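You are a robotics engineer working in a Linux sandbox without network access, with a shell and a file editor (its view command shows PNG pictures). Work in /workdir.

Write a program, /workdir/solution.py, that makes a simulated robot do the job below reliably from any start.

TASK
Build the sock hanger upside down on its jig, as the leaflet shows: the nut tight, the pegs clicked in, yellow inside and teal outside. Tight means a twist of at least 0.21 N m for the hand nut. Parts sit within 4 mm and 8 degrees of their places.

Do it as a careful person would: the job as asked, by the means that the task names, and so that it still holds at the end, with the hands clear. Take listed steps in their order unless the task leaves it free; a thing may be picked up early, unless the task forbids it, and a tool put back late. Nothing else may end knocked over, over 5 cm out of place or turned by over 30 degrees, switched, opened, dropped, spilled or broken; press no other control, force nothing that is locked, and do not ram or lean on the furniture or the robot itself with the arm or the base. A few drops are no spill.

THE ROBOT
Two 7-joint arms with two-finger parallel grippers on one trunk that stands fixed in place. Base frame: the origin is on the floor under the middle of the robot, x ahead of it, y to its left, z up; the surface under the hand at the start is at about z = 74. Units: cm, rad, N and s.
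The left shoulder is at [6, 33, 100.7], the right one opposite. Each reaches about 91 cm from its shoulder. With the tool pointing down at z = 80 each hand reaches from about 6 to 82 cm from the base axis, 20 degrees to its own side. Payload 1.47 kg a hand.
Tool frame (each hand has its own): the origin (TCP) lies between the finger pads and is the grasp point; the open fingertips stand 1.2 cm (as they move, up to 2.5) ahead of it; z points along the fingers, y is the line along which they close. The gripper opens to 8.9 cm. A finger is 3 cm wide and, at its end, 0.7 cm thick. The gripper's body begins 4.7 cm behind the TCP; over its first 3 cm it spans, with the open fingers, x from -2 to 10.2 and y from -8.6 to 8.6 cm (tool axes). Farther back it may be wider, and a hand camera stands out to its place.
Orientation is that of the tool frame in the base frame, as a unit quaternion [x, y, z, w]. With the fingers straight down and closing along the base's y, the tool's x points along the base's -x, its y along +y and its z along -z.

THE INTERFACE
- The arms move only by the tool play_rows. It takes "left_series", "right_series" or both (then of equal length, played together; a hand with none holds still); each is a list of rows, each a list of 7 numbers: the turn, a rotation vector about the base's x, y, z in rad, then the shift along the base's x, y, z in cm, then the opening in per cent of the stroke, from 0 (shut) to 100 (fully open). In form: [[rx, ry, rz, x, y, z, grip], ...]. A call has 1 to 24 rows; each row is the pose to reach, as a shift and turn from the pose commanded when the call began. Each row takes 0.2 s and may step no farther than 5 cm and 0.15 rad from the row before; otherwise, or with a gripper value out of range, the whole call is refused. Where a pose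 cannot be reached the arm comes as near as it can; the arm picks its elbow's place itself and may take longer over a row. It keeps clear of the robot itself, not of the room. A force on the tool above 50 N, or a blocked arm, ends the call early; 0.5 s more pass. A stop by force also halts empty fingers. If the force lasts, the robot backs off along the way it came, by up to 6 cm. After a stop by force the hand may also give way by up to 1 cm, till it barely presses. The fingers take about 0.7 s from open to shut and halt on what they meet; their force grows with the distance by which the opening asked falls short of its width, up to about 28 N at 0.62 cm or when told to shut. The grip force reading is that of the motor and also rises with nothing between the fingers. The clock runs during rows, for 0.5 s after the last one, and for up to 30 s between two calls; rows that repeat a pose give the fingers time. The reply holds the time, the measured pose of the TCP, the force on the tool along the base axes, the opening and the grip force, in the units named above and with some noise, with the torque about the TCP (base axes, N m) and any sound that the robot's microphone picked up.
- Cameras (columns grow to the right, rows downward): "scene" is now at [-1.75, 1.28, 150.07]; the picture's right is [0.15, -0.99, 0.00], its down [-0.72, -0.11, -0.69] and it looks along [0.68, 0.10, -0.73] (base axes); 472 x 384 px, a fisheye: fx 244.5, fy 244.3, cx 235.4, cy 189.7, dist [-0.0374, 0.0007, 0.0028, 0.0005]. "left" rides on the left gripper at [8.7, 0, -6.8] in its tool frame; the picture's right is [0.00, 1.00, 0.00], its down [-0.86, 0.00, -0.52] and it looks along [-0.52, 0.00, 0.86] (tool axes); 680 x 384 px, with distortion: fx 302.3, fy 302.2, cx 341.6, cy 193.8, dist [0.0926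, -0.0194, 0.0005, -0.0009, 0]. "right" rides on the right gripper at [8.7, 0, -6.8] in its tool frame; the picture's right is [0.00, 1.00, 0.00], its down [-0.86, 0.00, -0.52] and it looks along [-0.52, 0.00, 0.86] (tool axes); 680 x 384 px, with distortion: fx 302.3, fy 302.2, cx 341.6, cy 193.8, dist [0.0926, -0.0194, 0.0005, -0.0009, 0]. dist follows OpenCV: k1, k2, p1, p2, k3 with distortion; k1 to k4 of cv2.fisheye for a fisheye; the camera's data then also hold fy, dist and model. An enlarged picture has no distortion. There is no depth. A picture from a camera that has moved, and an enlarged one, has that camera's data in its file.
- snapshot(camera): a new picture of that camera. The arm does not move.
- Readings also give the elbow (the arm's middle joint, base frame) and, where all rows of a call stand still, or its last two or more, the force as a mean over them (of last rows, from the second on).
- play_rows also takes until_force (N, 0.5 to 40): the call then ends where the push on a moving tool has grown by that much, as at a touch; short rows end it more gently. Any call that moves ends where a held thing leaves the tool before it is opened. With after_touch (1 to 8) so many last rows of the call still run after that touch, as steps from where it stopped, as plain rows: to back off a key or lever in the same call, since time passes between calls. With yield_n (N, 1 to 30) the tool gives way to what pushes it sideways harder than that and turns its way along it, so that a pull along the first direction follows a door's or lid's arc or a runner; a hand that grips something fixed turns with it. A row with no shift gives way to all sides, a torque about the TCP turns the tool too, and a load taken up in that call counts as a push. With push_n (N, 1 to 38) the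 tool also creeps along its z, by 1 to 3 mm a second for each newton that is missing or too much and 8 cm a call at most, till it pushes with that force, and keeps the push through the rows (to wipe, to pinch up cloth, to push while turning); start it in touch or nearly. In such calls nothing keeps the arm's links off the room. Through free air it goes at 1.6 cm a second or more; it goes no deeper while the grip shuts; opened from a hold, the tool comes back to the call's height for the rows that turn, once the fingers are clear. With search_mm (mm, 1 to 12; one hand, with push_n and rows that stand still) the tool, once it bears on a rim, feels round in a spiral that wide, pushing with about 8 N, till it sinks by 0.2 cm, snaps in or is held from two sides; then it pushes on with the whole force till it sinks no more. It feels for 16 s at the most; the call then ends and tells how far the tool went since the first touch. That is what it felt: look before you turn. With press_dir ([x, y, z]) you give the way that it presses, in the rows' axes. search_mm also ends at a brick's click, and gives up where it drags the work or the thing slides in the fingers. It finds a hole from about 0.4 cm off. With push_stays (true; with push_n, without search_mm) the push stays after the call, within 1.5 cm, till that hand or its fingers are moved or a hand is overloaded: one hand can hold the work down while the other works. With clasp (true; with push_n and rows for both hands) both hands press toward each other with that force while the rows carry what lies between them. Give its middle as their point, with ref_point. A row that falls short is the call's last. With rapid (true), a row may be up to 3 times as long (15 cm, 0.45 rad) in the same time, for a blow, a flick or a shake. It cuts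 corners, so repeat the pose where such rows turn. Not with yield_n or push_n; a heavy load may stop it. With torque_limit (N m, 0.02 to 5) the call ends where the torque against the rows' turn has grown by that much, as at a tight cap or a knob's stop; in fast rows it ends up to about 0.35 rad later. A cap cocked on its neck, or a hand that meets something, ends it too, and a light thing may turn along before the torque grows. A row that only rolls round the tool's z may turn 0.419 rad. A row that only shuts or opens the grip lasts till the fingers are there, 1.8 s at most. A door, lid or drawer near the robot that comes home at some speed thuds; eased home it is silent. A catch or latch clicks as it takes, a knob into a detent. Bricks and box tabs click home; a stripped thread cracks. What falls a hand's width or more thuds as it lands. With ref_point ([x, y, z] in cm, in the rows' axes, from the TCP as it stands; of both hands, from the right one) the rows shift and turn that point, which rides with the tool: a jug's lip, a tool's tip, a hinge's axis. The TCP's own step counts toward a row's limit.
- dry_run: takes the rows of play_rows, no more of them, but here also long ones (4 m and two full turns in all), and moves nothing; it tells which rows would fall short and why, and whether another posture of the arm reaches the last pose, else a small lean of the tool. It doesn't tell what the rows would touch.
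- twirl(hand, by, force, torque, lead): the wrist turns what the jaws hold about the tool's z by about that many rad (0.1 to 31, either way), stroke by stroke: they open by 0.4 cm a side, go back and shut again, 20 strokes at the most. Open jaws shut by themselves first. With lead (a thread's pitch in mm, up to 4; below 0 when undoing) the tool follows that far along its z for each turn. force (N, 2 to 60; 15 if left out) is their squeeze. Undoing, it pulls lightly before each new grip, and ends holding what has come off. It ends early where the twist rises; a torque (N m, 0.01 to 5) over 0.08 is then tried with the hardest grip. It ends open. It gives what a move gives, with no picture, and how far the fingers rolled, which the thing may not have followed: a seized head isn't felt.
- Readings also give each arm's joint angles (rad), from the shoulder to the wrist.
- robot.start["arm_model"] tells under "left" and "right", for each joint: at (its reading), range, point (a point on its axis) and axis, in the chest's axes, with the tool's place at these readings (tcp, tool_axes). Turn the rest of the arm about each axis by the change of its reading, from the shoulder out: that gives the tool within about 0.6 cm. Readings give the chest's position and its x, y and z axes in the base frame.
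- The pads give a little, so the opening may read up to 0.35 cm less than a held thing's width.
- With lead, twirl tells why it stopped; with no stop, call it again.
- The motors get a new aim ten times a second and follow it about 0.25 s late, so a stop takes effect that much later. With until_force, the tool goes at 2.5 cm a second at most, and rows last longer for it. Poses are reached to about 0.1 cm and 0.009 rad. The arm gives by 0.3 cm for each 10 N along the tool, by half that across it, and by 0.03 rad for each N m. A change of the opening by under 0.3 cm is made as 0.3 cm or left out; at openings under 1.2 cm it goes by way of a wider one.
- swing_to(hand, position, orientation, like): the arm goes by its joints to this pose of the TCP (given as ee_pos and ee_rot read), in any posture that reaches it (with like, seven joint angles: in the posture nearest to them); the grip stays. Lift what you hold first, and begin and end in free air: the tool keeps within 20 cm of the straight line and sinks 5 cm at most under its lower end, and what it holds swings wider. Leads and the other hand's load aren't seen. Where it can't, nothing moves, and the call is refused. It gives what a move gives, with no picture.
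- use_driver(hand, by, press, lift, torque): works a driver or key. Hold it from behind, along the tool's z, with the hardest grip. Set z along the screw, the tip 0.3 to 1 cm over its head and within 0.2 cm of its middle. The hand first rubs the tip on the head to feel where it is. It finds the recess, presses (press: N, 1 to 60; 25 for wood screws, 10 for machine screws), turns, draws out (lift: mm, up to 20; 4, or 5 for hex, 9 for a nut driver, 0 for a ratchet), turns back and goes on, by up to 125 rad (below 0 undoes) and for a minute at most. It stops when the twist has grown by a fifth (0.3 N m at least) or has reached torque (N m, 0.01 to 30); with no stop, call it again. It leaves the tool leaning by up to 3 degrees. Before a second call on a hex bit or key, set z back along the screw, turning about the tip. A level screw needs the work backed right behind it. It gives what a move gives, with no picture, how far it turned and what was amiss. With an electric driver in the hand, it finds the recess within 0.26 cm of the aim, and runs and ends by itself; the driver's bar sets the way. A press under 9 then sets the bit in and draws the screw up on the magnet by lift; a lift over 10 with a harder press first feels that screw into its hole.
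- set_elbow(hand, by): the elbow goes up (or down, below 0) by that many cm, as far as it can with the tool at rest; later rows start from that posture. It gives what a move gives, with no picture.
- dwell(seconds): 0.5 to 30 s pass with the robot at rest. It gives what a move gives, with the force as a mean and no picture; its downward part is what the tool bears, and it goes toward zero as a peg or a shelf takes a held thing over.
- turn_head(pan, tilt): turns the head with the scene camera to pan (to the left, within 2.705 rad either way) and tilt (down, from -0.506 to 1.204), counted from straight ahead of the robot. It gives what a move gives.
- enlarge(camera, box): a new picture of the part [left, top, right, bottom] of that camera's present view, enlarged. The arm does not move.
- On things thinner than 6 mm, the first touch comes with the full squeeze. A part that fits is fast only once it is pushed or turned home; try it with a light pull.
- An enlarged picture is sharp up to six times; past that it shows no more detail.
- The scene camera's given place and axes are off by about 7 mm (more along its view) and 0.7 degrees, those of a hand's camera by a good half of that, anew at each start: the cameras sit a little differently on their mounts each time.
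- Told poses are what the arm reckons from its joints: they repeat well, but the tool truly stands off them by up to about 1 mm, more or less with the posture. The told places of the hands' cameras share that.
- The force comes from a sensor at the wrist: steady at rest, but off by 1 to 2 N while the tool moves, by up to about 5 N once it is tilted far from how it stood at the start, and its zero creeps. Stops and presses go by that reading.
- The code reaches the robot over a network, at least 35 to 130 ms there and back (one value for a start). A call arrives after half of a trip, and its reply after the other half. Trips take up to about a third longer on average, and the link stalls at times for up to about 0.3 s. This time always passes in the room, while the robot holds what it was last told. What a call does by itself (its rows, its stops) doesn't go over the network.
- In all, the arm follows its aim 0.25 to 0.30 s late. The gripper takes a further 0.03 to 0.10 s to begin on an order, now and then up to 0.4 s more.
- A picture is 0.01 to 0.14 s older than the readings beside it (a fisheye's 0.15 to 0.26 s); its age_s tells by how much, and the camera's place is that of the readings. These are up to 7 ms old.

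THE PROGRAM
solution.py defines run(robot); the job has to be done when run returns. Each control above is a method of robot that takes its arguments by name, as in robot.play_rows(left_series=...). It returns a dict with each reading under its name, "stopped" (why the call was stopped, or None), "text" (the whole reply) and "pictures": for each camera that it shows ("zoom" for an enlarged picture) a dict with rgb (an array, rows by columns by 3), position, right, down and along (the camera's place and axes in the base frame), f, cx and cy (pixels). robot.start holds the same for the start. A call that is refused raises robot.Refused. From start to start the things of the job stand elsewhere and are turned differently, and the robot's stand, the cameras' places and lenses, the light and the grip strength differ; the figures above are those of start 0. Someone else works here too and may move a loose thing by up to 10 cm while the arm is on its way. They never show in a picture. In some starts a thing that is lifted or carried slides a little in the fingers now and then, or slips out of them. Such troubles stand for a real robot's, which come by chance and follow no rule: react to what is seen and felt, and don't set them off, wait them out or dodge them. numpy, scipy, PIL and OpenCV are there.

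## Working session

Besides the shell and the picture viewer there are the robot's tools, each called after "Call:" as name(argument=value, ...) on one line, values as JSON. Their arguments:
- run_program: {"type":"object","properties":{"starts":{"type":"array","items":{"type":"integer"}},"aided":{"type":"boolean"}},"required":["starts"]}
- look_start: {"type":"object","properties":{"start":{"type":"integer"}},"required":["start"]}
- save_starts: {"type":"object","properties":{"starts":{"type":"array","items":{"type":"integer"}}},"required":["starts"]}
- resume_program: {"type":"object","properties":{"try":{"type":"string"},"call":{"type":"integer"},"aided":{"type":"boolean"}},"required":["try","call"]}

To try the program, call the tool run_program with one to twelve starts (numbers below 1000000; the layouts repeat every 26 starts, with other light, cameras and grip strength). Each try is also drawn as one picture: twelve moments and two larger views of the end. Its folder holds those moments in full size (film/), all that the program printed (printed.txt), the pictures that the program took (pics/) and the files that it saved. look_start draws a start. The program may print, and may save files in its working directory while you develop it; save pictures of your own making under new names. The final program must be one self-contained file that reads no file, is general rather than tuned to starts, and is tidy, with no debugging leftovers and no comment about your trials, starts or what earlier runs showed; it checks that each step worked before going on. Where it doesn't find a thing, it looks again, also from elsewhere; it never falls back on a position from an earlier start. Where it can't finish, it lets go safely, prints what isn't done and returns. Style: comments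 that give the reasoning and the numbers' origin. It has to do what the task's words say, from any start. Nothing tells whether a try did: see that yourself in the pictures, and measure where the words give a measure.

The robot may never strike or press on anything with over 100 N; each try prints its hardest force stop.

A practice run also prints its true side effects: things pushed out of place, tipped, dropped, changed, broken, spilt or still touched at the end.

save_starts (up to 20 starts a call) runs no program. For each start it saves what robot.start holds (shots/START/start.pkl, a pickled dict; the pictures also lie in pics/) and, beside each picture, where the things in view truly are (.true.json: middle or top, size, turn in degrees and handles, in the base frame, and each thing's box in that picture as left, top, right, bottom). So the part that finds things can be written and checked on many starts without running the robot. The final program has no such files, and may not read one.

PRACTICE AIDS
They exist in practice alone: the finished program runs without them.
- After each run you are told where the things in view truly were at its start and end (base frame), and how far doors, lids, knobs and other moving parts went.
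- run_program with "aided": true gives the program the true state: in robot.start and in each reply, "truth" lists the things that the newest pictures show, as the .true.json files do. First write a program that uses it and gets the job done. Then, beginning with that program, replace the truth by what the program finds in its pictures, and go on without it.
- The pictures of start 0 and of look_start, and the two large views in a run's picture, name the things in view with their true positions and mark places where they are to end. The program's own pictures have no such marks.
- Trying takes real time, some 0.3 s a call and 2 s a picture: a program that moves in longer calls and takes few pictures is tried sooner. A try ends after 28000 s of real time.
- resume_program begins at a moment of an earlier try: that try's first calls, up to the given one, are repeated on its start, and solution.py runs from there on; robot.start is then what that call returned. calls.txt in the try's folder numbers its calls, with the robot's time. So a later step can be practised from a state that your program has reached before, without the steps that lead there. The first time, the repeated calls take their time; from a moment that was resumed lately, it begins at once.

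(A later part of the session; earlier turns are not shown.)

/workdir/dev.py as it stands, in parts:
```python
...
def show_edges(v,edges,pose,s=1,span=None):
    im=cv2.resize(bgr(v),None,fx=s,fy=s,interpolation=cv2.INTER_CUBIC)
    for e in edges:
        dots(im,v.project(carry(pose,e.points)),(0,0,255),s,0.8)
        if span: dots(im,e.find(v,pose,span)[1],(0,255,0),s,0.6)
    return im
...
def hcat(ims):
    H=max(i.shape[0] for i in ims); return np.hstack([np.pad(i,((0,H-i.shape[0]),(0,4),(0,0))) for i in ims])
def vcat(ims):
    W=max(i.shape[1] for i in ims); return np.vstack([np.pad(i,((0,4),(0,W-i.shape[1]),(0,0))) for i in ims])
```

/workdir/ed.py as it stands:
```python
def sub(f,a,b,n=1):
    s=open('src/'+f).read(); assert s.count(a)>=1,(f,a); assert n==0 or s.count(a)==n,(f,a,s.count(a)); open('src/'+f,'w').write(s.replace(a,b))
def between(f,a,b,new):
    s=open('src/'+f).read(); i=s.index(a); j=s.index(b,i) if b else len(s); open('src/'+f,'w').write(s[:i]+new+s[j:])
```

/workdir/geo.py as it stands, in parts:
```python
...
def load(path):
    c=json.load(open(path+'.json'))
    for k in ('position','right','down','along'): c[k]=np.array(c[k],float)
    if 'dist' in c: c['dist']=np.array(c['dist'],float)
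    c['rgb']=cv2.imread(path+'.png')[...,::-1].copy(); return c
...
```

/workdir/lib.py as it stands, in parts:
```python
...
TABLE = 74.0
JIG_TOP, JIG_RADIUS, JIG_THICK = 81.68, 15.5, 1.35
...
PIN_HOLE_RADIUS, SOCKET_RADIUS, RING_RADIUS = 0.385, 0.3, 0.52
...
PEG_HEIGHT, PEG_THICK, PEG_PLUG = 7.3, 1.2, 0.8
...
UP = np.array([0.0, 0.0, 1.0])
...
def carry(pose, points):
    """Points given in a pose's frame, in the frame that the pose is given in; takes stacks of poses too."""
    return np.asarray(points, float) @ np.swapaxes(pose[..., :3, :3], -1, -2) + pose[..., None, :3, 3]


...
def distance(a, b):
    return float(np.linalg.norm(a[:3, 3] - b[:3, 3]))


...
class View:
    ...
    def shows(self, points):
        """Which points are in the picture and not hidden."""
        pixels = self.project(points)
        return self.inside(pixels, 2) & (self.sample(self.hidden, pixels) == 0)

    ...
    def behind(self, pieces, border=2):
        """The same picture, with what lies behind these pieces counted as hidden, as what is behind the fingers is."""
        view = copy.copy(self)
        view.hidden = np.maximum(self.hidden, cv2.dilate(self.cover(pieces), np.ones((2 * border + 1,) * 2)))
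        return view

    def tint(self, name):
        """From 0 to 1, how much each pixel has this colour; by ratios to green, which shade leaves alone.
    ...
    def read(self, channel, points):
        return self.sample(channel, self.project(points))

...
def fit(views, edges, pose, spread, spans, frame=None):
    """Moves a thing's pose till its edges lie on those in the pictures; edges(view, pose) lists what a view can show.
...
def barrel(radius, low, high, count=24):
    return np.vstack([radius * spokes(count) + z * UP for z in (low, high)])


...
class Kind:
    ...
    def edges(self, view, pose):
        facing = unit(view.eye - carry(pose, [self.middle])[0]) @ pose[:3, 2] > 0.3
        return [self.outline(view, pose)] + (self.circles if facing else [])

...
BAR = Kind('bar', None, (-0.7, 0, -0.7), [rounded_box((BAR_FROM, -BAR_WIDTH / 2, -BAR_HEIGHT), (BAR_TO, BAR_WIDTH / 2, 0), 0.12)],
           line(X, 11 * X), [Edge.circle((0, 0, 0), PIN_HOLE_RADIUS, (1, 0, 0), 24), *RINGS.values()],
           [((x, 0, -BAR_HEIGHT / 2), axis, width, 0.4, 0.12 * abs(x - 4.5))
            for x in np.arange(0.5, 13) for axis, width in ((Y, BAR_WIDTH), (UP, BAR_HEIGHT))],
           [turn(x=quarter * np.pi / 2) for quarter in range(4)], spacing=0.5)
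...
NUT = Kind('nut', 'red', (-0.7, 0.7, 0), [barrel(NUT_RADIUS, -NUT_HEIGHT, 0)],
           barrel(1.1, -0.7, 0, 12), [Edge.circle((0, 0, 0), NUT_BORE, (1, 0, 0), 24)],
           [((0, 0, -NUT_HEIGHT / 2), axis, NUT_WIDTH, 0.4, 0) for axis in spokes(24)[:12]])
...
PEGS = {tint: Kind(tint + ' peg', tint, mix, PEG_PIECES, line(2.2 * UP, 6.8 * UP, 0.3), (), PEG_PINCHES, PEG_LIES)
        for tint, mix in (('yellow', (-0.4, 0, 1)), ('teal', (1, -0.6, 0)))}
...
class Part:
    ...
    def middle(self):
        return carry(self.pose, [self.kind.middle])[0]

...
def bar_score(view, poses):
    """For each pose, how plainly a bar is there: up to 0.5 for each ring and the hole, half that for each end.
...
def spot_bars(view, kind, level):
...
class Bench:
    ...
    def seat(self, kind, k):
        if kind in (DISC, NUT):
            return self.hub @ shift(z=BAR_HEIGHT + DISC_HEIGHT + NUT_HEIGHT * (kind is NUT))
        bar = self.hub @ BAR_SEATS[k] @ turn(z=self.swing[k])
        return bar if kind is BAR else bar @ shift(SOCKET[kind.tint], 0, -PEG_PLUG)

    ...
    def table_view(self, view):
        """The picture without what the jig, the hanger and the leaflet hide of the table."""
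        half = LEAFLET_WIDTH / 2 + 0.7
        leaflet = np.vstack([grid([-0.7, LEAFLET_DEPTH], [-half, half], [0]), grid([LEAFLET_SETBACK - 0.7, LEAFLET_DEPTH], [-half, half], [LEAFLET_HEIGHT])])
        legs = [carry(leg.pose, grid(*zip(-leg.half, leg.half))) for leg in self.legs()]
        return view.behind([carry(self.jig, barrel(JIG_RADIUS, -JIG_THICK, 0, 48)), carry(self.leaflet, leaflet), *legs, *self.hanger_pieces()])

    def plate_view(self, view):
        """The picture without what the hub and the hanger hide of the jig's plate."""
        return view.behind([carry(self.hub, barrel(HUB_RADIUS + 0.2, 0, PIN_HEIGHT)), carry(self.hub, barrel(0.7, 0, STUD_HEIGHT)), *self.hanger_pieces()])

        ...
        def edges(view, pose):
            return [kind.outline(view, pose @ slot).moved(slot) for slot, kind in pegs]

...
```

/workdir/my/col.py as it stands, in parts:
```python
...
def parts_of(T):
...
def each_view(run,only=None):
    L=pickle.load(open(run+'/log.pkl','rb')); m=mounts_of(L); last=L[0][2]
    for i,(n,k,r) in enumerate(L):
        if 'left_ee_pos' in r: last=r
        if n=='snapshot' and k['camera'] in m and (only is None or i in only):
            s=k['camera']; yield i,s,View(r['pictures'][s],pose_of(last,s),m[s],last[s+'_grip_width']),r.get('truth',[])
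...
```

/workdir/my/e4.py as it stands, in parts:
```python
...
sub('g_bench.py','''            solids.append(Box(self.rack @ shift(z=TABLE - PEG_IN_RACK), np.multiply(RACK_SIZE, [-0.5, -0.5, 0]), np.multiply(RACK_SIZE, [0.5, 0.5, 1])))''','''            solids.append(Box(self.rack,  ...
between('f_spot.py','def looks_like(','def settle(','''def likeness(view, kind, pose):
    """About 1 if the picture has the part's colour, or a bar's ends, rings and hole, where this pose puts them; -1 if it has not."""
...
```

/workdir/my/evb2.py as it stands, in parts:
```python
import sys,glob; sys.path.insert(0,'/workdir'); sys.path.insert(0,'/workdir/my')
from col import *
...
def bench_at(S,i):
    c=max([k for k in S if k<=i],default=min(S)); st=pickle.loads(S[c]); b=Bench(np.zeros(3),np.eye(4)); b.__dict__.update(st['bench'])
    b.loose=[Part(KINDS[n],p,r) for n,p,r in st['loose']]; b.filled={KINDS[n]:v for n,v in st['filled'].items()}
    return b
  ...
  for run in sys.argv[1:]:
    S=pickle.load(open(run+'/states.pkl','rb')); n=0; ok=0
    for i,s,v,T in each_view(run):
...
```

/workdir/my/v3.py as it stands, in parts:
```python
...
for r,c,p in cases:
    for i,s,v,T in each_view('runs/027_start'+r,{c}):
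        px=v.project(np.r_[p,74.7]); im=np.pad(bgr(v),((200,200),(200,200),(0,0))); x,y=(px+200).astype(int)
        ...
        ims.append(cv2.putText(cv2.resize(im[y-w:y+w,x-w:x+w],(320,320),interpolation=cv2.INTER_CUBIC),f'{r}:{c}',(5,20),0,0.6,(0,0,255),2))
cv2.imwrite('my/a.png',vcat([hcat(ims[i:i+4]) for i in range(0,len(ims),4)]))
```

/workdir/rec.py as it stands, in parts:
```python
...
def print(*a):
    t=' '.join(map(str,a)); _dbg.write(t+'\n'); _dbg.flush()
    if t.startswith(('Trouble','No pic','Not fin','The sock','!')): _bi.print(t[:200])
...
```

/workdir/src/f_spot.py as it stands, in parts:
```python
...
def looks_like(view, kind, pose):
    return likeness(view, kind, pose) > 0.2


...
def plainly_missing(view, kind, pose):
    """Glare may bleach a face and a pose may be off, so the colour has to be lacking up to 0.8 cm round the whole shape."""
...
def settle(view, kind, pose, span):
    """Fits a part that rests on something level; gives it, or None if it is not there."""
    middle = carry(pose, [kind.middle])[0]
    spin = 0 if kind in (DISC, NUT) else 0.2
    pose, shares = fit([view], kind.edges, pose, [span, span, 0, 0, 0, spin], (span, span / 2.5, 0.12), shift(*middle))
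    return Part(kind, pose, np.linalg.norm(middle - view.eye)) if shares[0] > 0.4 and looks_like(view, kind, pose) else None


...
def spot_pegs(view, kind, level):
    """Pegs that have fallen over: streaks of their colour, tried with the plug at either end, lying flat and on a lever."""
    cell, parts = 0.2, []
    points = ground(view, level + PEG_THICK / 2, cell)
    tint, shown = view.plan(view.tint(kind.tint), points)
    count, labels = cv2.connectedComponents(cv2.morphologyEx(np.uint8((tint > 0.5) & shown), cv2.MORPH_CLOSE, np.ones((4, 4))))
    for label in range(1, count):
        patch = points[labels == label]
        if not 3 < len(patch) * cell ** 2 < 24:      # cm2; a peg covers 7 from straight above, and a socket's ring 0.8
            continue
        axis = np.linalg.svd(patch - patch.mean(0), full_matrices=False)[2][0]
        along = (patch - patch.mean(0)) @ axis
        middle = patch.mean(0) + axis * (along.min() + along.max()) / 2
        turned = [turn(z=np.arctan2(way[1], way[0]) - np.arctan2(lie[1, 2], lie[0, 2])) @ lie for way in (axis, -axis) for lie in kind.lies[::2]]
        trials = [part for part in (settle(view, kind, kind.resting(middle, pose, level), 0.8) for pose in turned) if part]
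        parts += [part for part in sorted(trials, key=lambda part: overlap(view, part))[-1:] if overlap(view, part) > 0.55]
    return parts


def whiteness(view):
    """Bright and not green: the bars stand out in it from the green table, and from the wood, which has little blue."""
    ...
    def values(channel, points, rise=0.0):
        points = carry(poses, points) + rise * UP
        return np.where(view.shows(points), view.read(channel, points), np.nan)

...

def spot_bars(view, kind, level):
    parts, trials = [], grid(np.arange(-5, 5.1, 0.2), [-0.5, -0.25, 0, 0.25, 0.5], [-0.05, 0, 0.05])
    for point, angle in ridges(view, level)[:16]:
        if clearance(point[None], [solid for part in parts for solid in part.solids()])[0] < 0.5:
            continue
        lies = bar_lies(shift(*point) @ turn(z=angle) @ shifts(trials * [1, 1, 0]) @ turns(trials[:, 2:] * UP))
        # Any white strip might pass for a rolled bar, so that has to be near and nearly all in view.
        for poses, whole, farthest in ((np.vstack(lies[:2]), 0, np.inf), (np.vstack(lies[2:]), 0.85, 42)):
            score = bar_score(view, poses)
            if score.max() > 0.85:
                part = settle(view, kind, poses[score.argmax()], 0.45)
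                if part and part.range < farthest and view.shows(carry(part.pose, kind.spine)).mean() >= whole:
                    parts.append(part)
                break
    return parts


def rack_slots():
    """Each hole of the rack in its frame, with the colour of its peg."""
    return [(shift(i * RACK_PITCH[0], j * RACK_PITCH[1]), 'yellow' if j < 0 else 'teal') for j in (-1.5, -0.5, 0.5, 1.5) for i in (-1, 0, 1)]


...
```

```bash
cd /workdir; cat > my/evb3.py <<'E'
import sys; sys.path.insert(0,'/workdir'); sys.path.insert(0,'/workdir/my')
from evb2 import *
ims=[]
for r,cs in (('112',(39,83,85,95,114,125,146,172,183,198,237,239)),('107',(47,)),('117',(73,)),('119',(456,468)),('128',(26,))):
    run='runs/027_start'+r; S=pickle.load(open(run+'/states.pkl','rb'))
    for i,s,v,T in each_view(run,set(cs)):
        b=bench_at(S,i)
        for lev,vv in ((TABLE,b.table_view(v)),(JIG_TOP,b.plate_view(v))):
            for p in spot_bars(vv,BAR,lev):
                if p.upright: continue
                sh=fit([vv],BAR.edges,p.pose,[.1,.1,0,0,0,.01],(0.12,))[1]
                print(r,i,p.middle.round(1),sh.round(2),bar_score(vv,p.pose[None]).round(2))
                if r!='112' or i==39: ims.append(cv2.resize(show_edges(vv,BAR.edges(vv,p.pose),p.pose),None,fx=.9,fy=.9))
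cv2.imwrite('my/a.png',vcat([hcat(ims[i:i+2]) for i in range(0,len(ims),2)]))
E
python3 my/evb3.py
```

```text
112 39 [81.2 22.7 74.7] [0.88] [0.9]
112 83 [73.5 24.3 74.7] [0.96] [1.59]
112 95 [73.8 24.4 74.7] [0.52] [1.62]
112 146 [73.6 24.4 74.7] [1.] [1.6]
112 172 [73.7 24.3 74.7] [0.56] [1.63]
112 183 [73.5 24.3 74.7] [0.54] [1.4]
112 198 [73.5 24.3 74.7] [0.5] [1.26]
112 237 [73.5 24.4 74.7] [0.53] [1.6]
112 239 [73.6 24.4 74.7] [1.] [1.61]
107 47 [24.8 17.7 74.7] [0.5] [1.13]
117 73 [60.2 18.1 74.7] [0.53] [1.15]
119 456 [24.   7.5 74.7] [0.39] [0.94]
119 456 [31.1  5.2 82.4] [0.61] [0.63]
119 468 [24.8  7.1 74.7] [0.41] [0.96]
119 468 [30.1  5.7 82.4] [0.39] [1.07]
128 26 [49.5 11.4 82.4] [0.41] [0.78]
```

View /workdir/my/a.png

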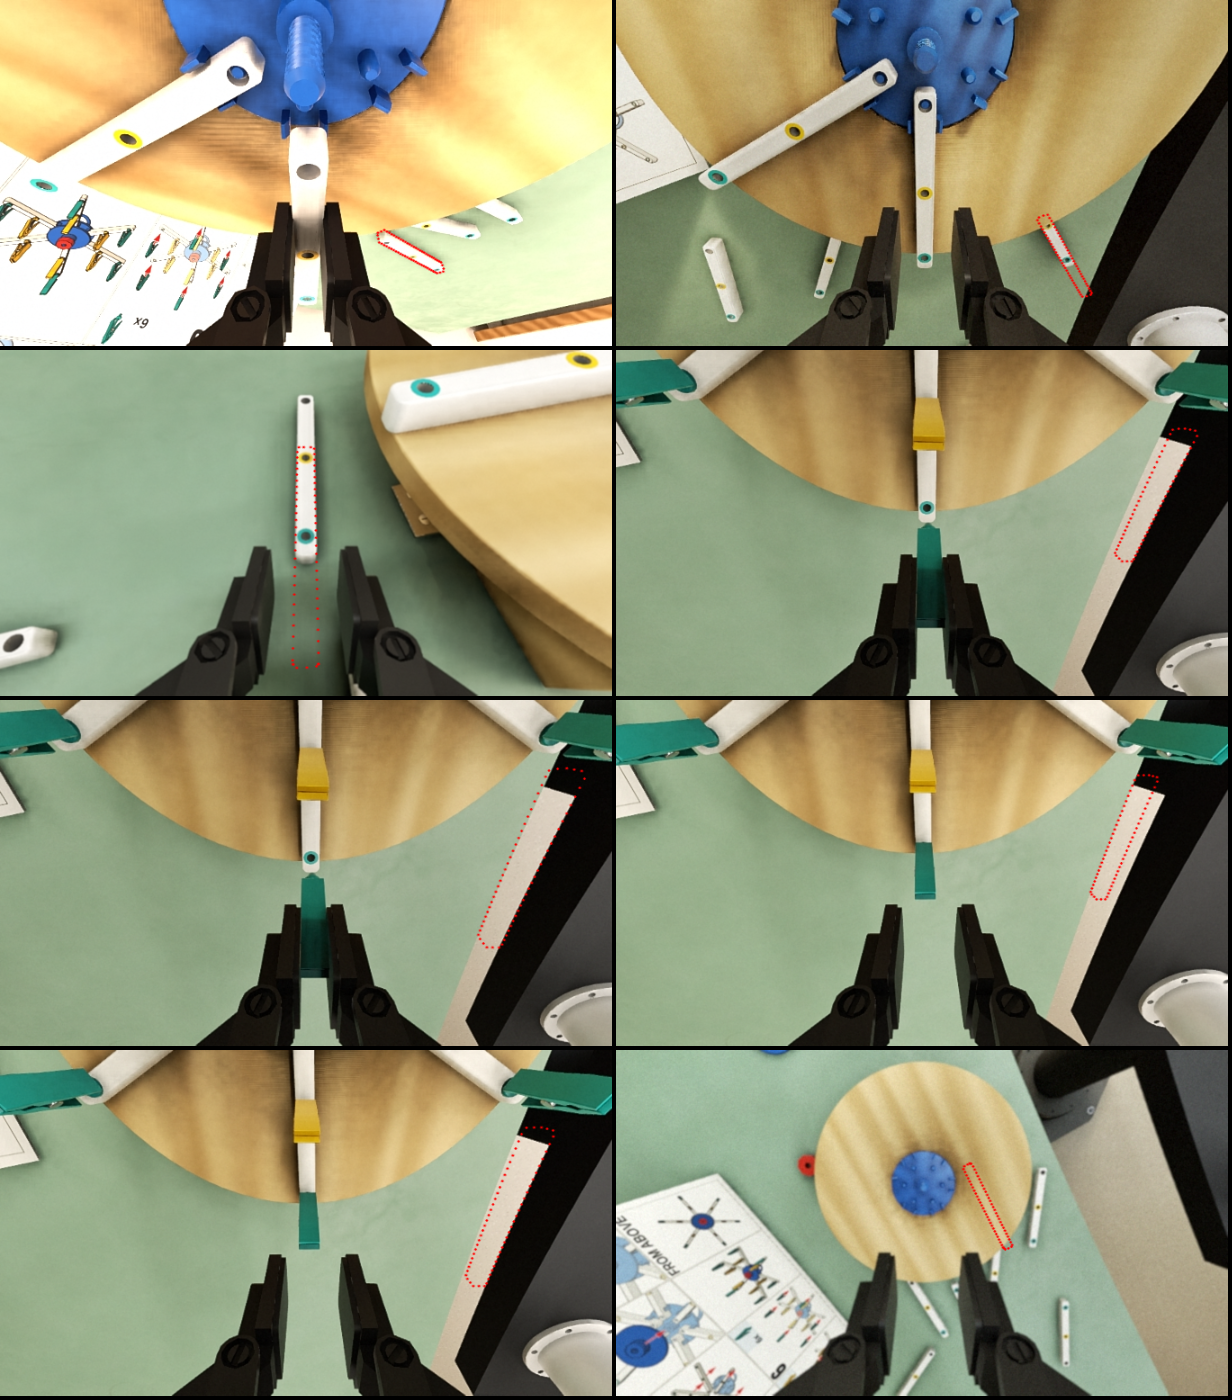

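```bash
cd /workdir; python3 - <<'E'
from ed import *
sub('f_spot.py','''def spot_bars(view, kind, level):''','''def stands_out(view, part):
    """Any pale strip might pass for a rolled bar: it has to be near and in view, with table or wood beside it and not on it."""
    ground, spine = np.maximum(view.tint('table'), view.tint('wood')), carry(part.pose, BAR.spine)
    shares = [view.read(ground, spine + aside * np.cross(UP, part.pose[:3, 0])).mean() for aside in (0, -1.7, -3.5, 1.7, 3.5)]
    return part.range < 42 and view.shows(spine).mean() > 0.85 and shares[0] < 0.3 and min(max(shares[1:3]), max(shares[3:])) > 0.5


def spot_bars(view, kind, level):''')
between('f_spot.py','        # Any white strip might pass','    return parts\n\n\ndef rack_slots','''        for poses in np.vstack(lies[:2]), np.vstack(lies[2:]):
            score = bar_score(view, poses)
            if score.max() > 0.85:
                part = settle(view, kind, poses[score.argmax()], 0.45)
                parts += [part] if part and (part.upright or stands_out(view, part)) else []
                break
''')
E
./build.sh rec.py; cat > my/evb4.py <<'E'
import sys; sys.path.insert(0,'/workdir'); sys.path.insert(0,'/workdir/my')
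from evb2 import *
for run in sorted(glob.glob('runs/027*')):
    S=pickle.load(open(run+'/states.pkl','rb')); R=[]
    for i,s,v,T in each_view(run,set(range(100))):
        b=bench_at(S,i); vv=b.table_view(v)
        for p in parts_of(T):
            sp=carry(p.pose,BAR.spine)
            if p.kind is BAR and p.middle[2]<75 and np.linalg.norm(p.middle-v.eye)<42 and vv.shows(sp).mean()>0.85:
                g=np.maximum(v.tint('table'),v.tint('wood')); sh=[v.read(g,sp+a*np.cross(UP,p.pose[:3,0])).mean() for a in (0,-1.7,-3.5,1.7,3.5)]
                R.append((sh[0],min(max(sh[1:3]),max(sh[3:]))))
    R=np.array(R); print(run,len(R),'on',np.percentile(R[:,0],[0,50,90,100]).round(2),'side',np.percentile(R[:,1],[0,10,50]).round(2))
E
python3 my/evb4.py; python3 my/evb3.py 2>&1 | head -20
```

```text
runs/027_start106 16 on [0.01 0.11 0.14 0.17] side [0.68 0.89 1.  ]
runs/027_start107 9 on [0.   0.12 0.17 0.18] side [0.86 0.95 1.  ]
runs/027_start110 13 on [0.05 0.11 0.17 0.17] side [0.64 0.96 1.  ]
runs/027_start112 13 on [0.   0.08 0.13 0.18] side [0.48 0.58 0.78]
runs/027_start117 9 on [0.01 0.12 0.16 0.17] side [0.96 0.97 1.  ]
runs/027_start118 17 on [0.32 0.39 0.45 0.48] side [0.73 0.95 1.  ]
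runs/027_start119 10 on [0.06 0.12 0.15 0.17] side [0.86 0.95 1.  ]
runs/027_start122 13 on [0.09 0.14 0.23 0.24] side [0.95 0.96 1.  ]
runs/027_start123 10 on [0.34 0.44 0.51 0.53] side [0.74 0.89 1.  ]
runs/027_start124 12 on [0.01 0.09 0.15 0.16] side [0.82 0.97 1.  ]
runs/027_start127 12 on [0.04 0.16 0.19 0.39] side [0.95 0.98 1.  ]
runs/027_start128 11 on [0.12 0.18 0.21 0.23] side [0.96 1.   1.  ]
112 39 [81.2 22.7 74.7] [0.88] [0.9]
112 83 [73.5 24.3 74.7] [0.96] [1.59]
112 95 [73.8 24.4 74.7] [0.52] [1.62]
112 146 [73.6 24.4 74.7] [1.] [1.6]
112 172 [73.7 24.3 74.7] [0.56] [1.63]
112 183 [73.5 24.3 74.7] [0.54] [1.4]
112 198 [73.5 24.3 74.7] [0.5] [1.26]
112 237 [73.5 24.4 74.7] [0.53] [1.6]
112 239 [73.6 24.4 74.7] [1.] [1.61]
```

```bash
cd /workdir; python3 - <<'E'
from ed import *
sub('f_spot.py','''    shares = [view.read(ground, spine + aside * np.cross(UP, part.pose[:3, 0])).mean() for aside in (0, -1.7, -3.5, 1.7, 3.5)]
    return part.range < 42 and view.shows(spine).mean() > 0.85 and shares[0] < 0.3 and min(max(shares[1:3]), max(shares[3:])) > 0.5
''','''    tints = np.array([view.read(ground, spine + aside * np.cross(UP, part.pose[:3, 0])) for aside in (0, -1.7, -3.5, 1.7, 3.5)])
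    beside = tints[1:].mean(1).reshape(2, 2).max(1).min()
    return part.range < 42 and view.shows(spine).mean() > 0.85 and (tints[0] > 0.9).mean() < 0.25 and beside > 0.45
''')
E
./build.sh rec.py; sed -i 's/R.append((sh\[0\]/R.append(((v.read(g,sp)>0.9).mean()/' my/evb4.py; python3 my/evb4.py; python3 my/evb3.py 2>&1 | head -20
cat > my/evm.py <<'E'
import sys; sys.path.insert(0,'/workdir'); sys.path.insert(0,'/workdir/my')
from evb2 import *
for run in sorted(glob.glob('runs/027*'))+glob.glob('runs/026*'):
    S=pickle.load(open(run+'/states.pkl','rb')); c=dict.fromkeys(['pres','pres_miss','pres_like','abs','abs_miss','abs_like','rp','rp_miss','ra','ra_miss'],0); bad=[]
    for i,s,v,T in each_view(run):
        b=bench_at(S,i); P=[p for p in parts_of(T) if p.kind in PEGS.values()]
        held=any(p.pose[2,3]>82.8 or 75<p.pose[2,3]<82 for p in P)
        if held or b.rack is None or v.tool is None: continue
        if b.filled[NUT]:
          for kind in PEGS.values():
            for k in range(6):
                pose=b.seat(kind,k)
                if v.shows(carry(pose,kind.face)).mean()<0.9: continue
                there=any(distance(p.pose,pose)<2 for p in P)
                if not there and k in b.filled[kind]: continue
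                vv=v.behind([carry(pose, barrel(RING_RADIUS + 0.4, PEG_PLUG, PEG_PLUG))]); m=plainly_missing(vv,kind,pose); n='pres' if there else 'abs'
                c[n]+=1; c[n+'_miss']+=m; c[n+'_like']+=looks_like(vv,kind,pose)
                if there and m: bad.append((i,kind.tint,k))
        if np.linalg.norm(b.rack[:3,3]-v.eye)<45:
          vv=b.table_view(v)
          for slot,t in rack_slots():
            pose=b.rack@slot
            if vv.shows(carry(pose,PEGS[t].face)).mean()<0.9: continue
            there=any(distance(p.pose,pose)<1 for p in P); m=plainly_missing(vv,PEGS[t],pose)
            if not there and any(distance(slot,q)<.1 for q,_ in b.slots): continue
            n='rp' if there else 'ra'; c[n]+=1; c[n+'_miss']+=m
            if there and m: bad.append((i,'rack',t))
    print(run[5:],{k:int(x) for k,x in c.items()},bad,flush=True)
E
python3 my/evm.py
```

```text
runs/027_start106 16 on [0.   0.07 0.11 0.14] side [0.68 0.89 1.  ]
runs/027_start107 9 on [0.   0.05 0.09 0.09] side [0.86 0.95 1.  ]
runs/027_start110 13 on [0.   0.05 0.13 0.14] side [0.64 0.96 1.  ]
runs/027_start112 13 on [0.   0.   0.08 0.09] side [0.48 0.58 0.78]
runs/027_start117 9 on [0.   0.05 0.14 0.14] side [0.96 0.97 1.  ]
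runs/027_start118 17 on [0.   0.05 0.09 0.14] side [0.73 0.95 1.  ]
runs/027_start119 10 on [0.   0.05 0.1  0.14] side [0.86 0.95 1.  ]
runs/027_start122 13 on [0.   0.05 0.13 0.14] side [0.95 0.96 1.  ]
runs/027_start123 10 on [0.   0.05 0.14 0.18] side [0.74 0.89 1.  ]
runs/027_start124 12 on [0.   0.   0.09 0.14] side [0.82 0.97 1.  ]
runs/027_start127 12 on [0.   0.05 0.09 0.14] side [0.95 0.98 1.  ]
runs/027_start128 11 on [0.05 0.05 0.14 0.14] side [0.96 1.   1.  ]
112 39 [81.2 22.7 74.7] [0.88] [0.9]
112 83 [73.5 24.3 74.7] [0.96] [1.59]
112 95 [73.8 24.4 74.7] [0.52] [1.62]
112 146 [73.6 24.4 74.7] [1.] [1.6]
112 172 [73.7 24.3 74.7] [0.56] [1.63]
112 183 [73.5 24.3 74.7] [0.54] [1.4]
112 198 [73.5 24.3 74.7] [0.5] [1.26]
112 237 [73.5 24.4 74.7] [0.53] [1.6]
112 239 [73.6 24.4 74.7] [1.] [1.61]
027_start106 {'pres': 0, 'pres_miss': 0, 'pres_like': 0, 'abs': 0, 'abs_miss': 0, 'abs_like': 0, 'rp': 17, 'rp_miss': 0, 'ra': 0, 'ra_miss': 0} []
027_start107 {'pres': 55, 'pres_miss': 0, 'pres_like': 40, 'abs': 50, 'abs_miss': 40, 'abs_like': 5, 'rp': 75, 'rp_miss': 0, 'ra': 92, 'ra_miss': 86} []
027_start110 {'pres': 16, 'pres_miss': 0, 'pres_like': 14, 'abs': 42, 'abs_miss': 34, 'abs_like': 0, 'rp': 44, 'rp_miss': 0, 'ra': 20, 'ra_miss': 14} []
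027_start112 {'pres': 0, 'pres_miss': 0, 'pres_like': 0, 'abs': 0, 'abs_miss': 0, 'abs_like': 0, 'rp': 141, 'rp_miss': 0, 'ra': 0, 'ra_miss': 0} []
027_start117 {'pres': 86, 'pres_miss': 0, 'pres_like': 64, 'abs': 39, 'abs_miss': 29, 'abs_like': 3, 'rp': 111, 'rp_miss': 0, 'ra': 154, 'ra_miss': 149} []
027_start118 {'pres': 40, 'pres_miss': 0, 'pres_like': 30, 'abs': 44, 'abs_miss': 31, 'abs_like': 5, 'rp': 79, 'rp_miss': 0, 'ra': 91, 'ra_miss': 85} []
027_start119 {'pres': 55, 'pres_miss': 0, 'pres_like': 39, 'abs': 53, 'abs_miss': 41, 'abs_like': 3, 'rp': 77, 'rp_miss': 0, 'ra': 62, 'ra_miss': 54} []
027_start122 {'pres': 38, 'pres_miss': 0, 'pres_like': 27, 'abs': 33, 'abs_miss': 23, 'abs_like': 2, 'rp': 105, 'rp_miss': 0, 'ra': 62, 'ra_miss': 54} []
027_start123 {'pres': 44, 'pres_miss': 0, 'pres_like': 33, 'abs': 40, 'abs_miss': 29, 'abs_like': 4, 'rp': 86, 'rp_miss': 0, 'ra': 71, 'ra_miss': 65} []
027_start124 {'pres': 114, 'pres_miss': 0, 'pres_like': 87, 'abs': 40, 'abs_miss': 28, 'abs_like': 2, 'rp': 60, 'rp_miss': 0, 'ra': 218, 'ra_miss': 211} []
027_start127 {'pres': 42, 'pres_miss': 0, 'pres_like': 28, 'abs': 49, 'abs_miss': 34, 'abs_like': 5, 'rp': 96, 'rp_miss': 0, 'ra': 83, 'ra_miss': 75} []
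027_start128 {'pres': 35, 'pres_miss': 0, 'pres_like': 25, 'abs': 45, 'abs_miss': 31, 'abs_like': 9, 'rp': 45, 'rp_miss': 0, 'ra': 80, 'ra_miss': 76} []
026_start109 {'pres': 39, 'pres_miss': 0, 'pres_like': 29, 'abs': 39, 'abs_miss': 27, 'abs_like': 2, 'rp': 69, 'rp_miss': 0, 'ra': 71, 'ra_miss': 65} []
026_start116 {'pres': 38, 'pres_miss': 0, 'pres_like': 28, 'abs': 46, 'abs_miss': 31, 'abs_like': 4, 'rp': 85, 'rp_miss': 0, 'ra': 87, 'ra_miss': 79} []
```

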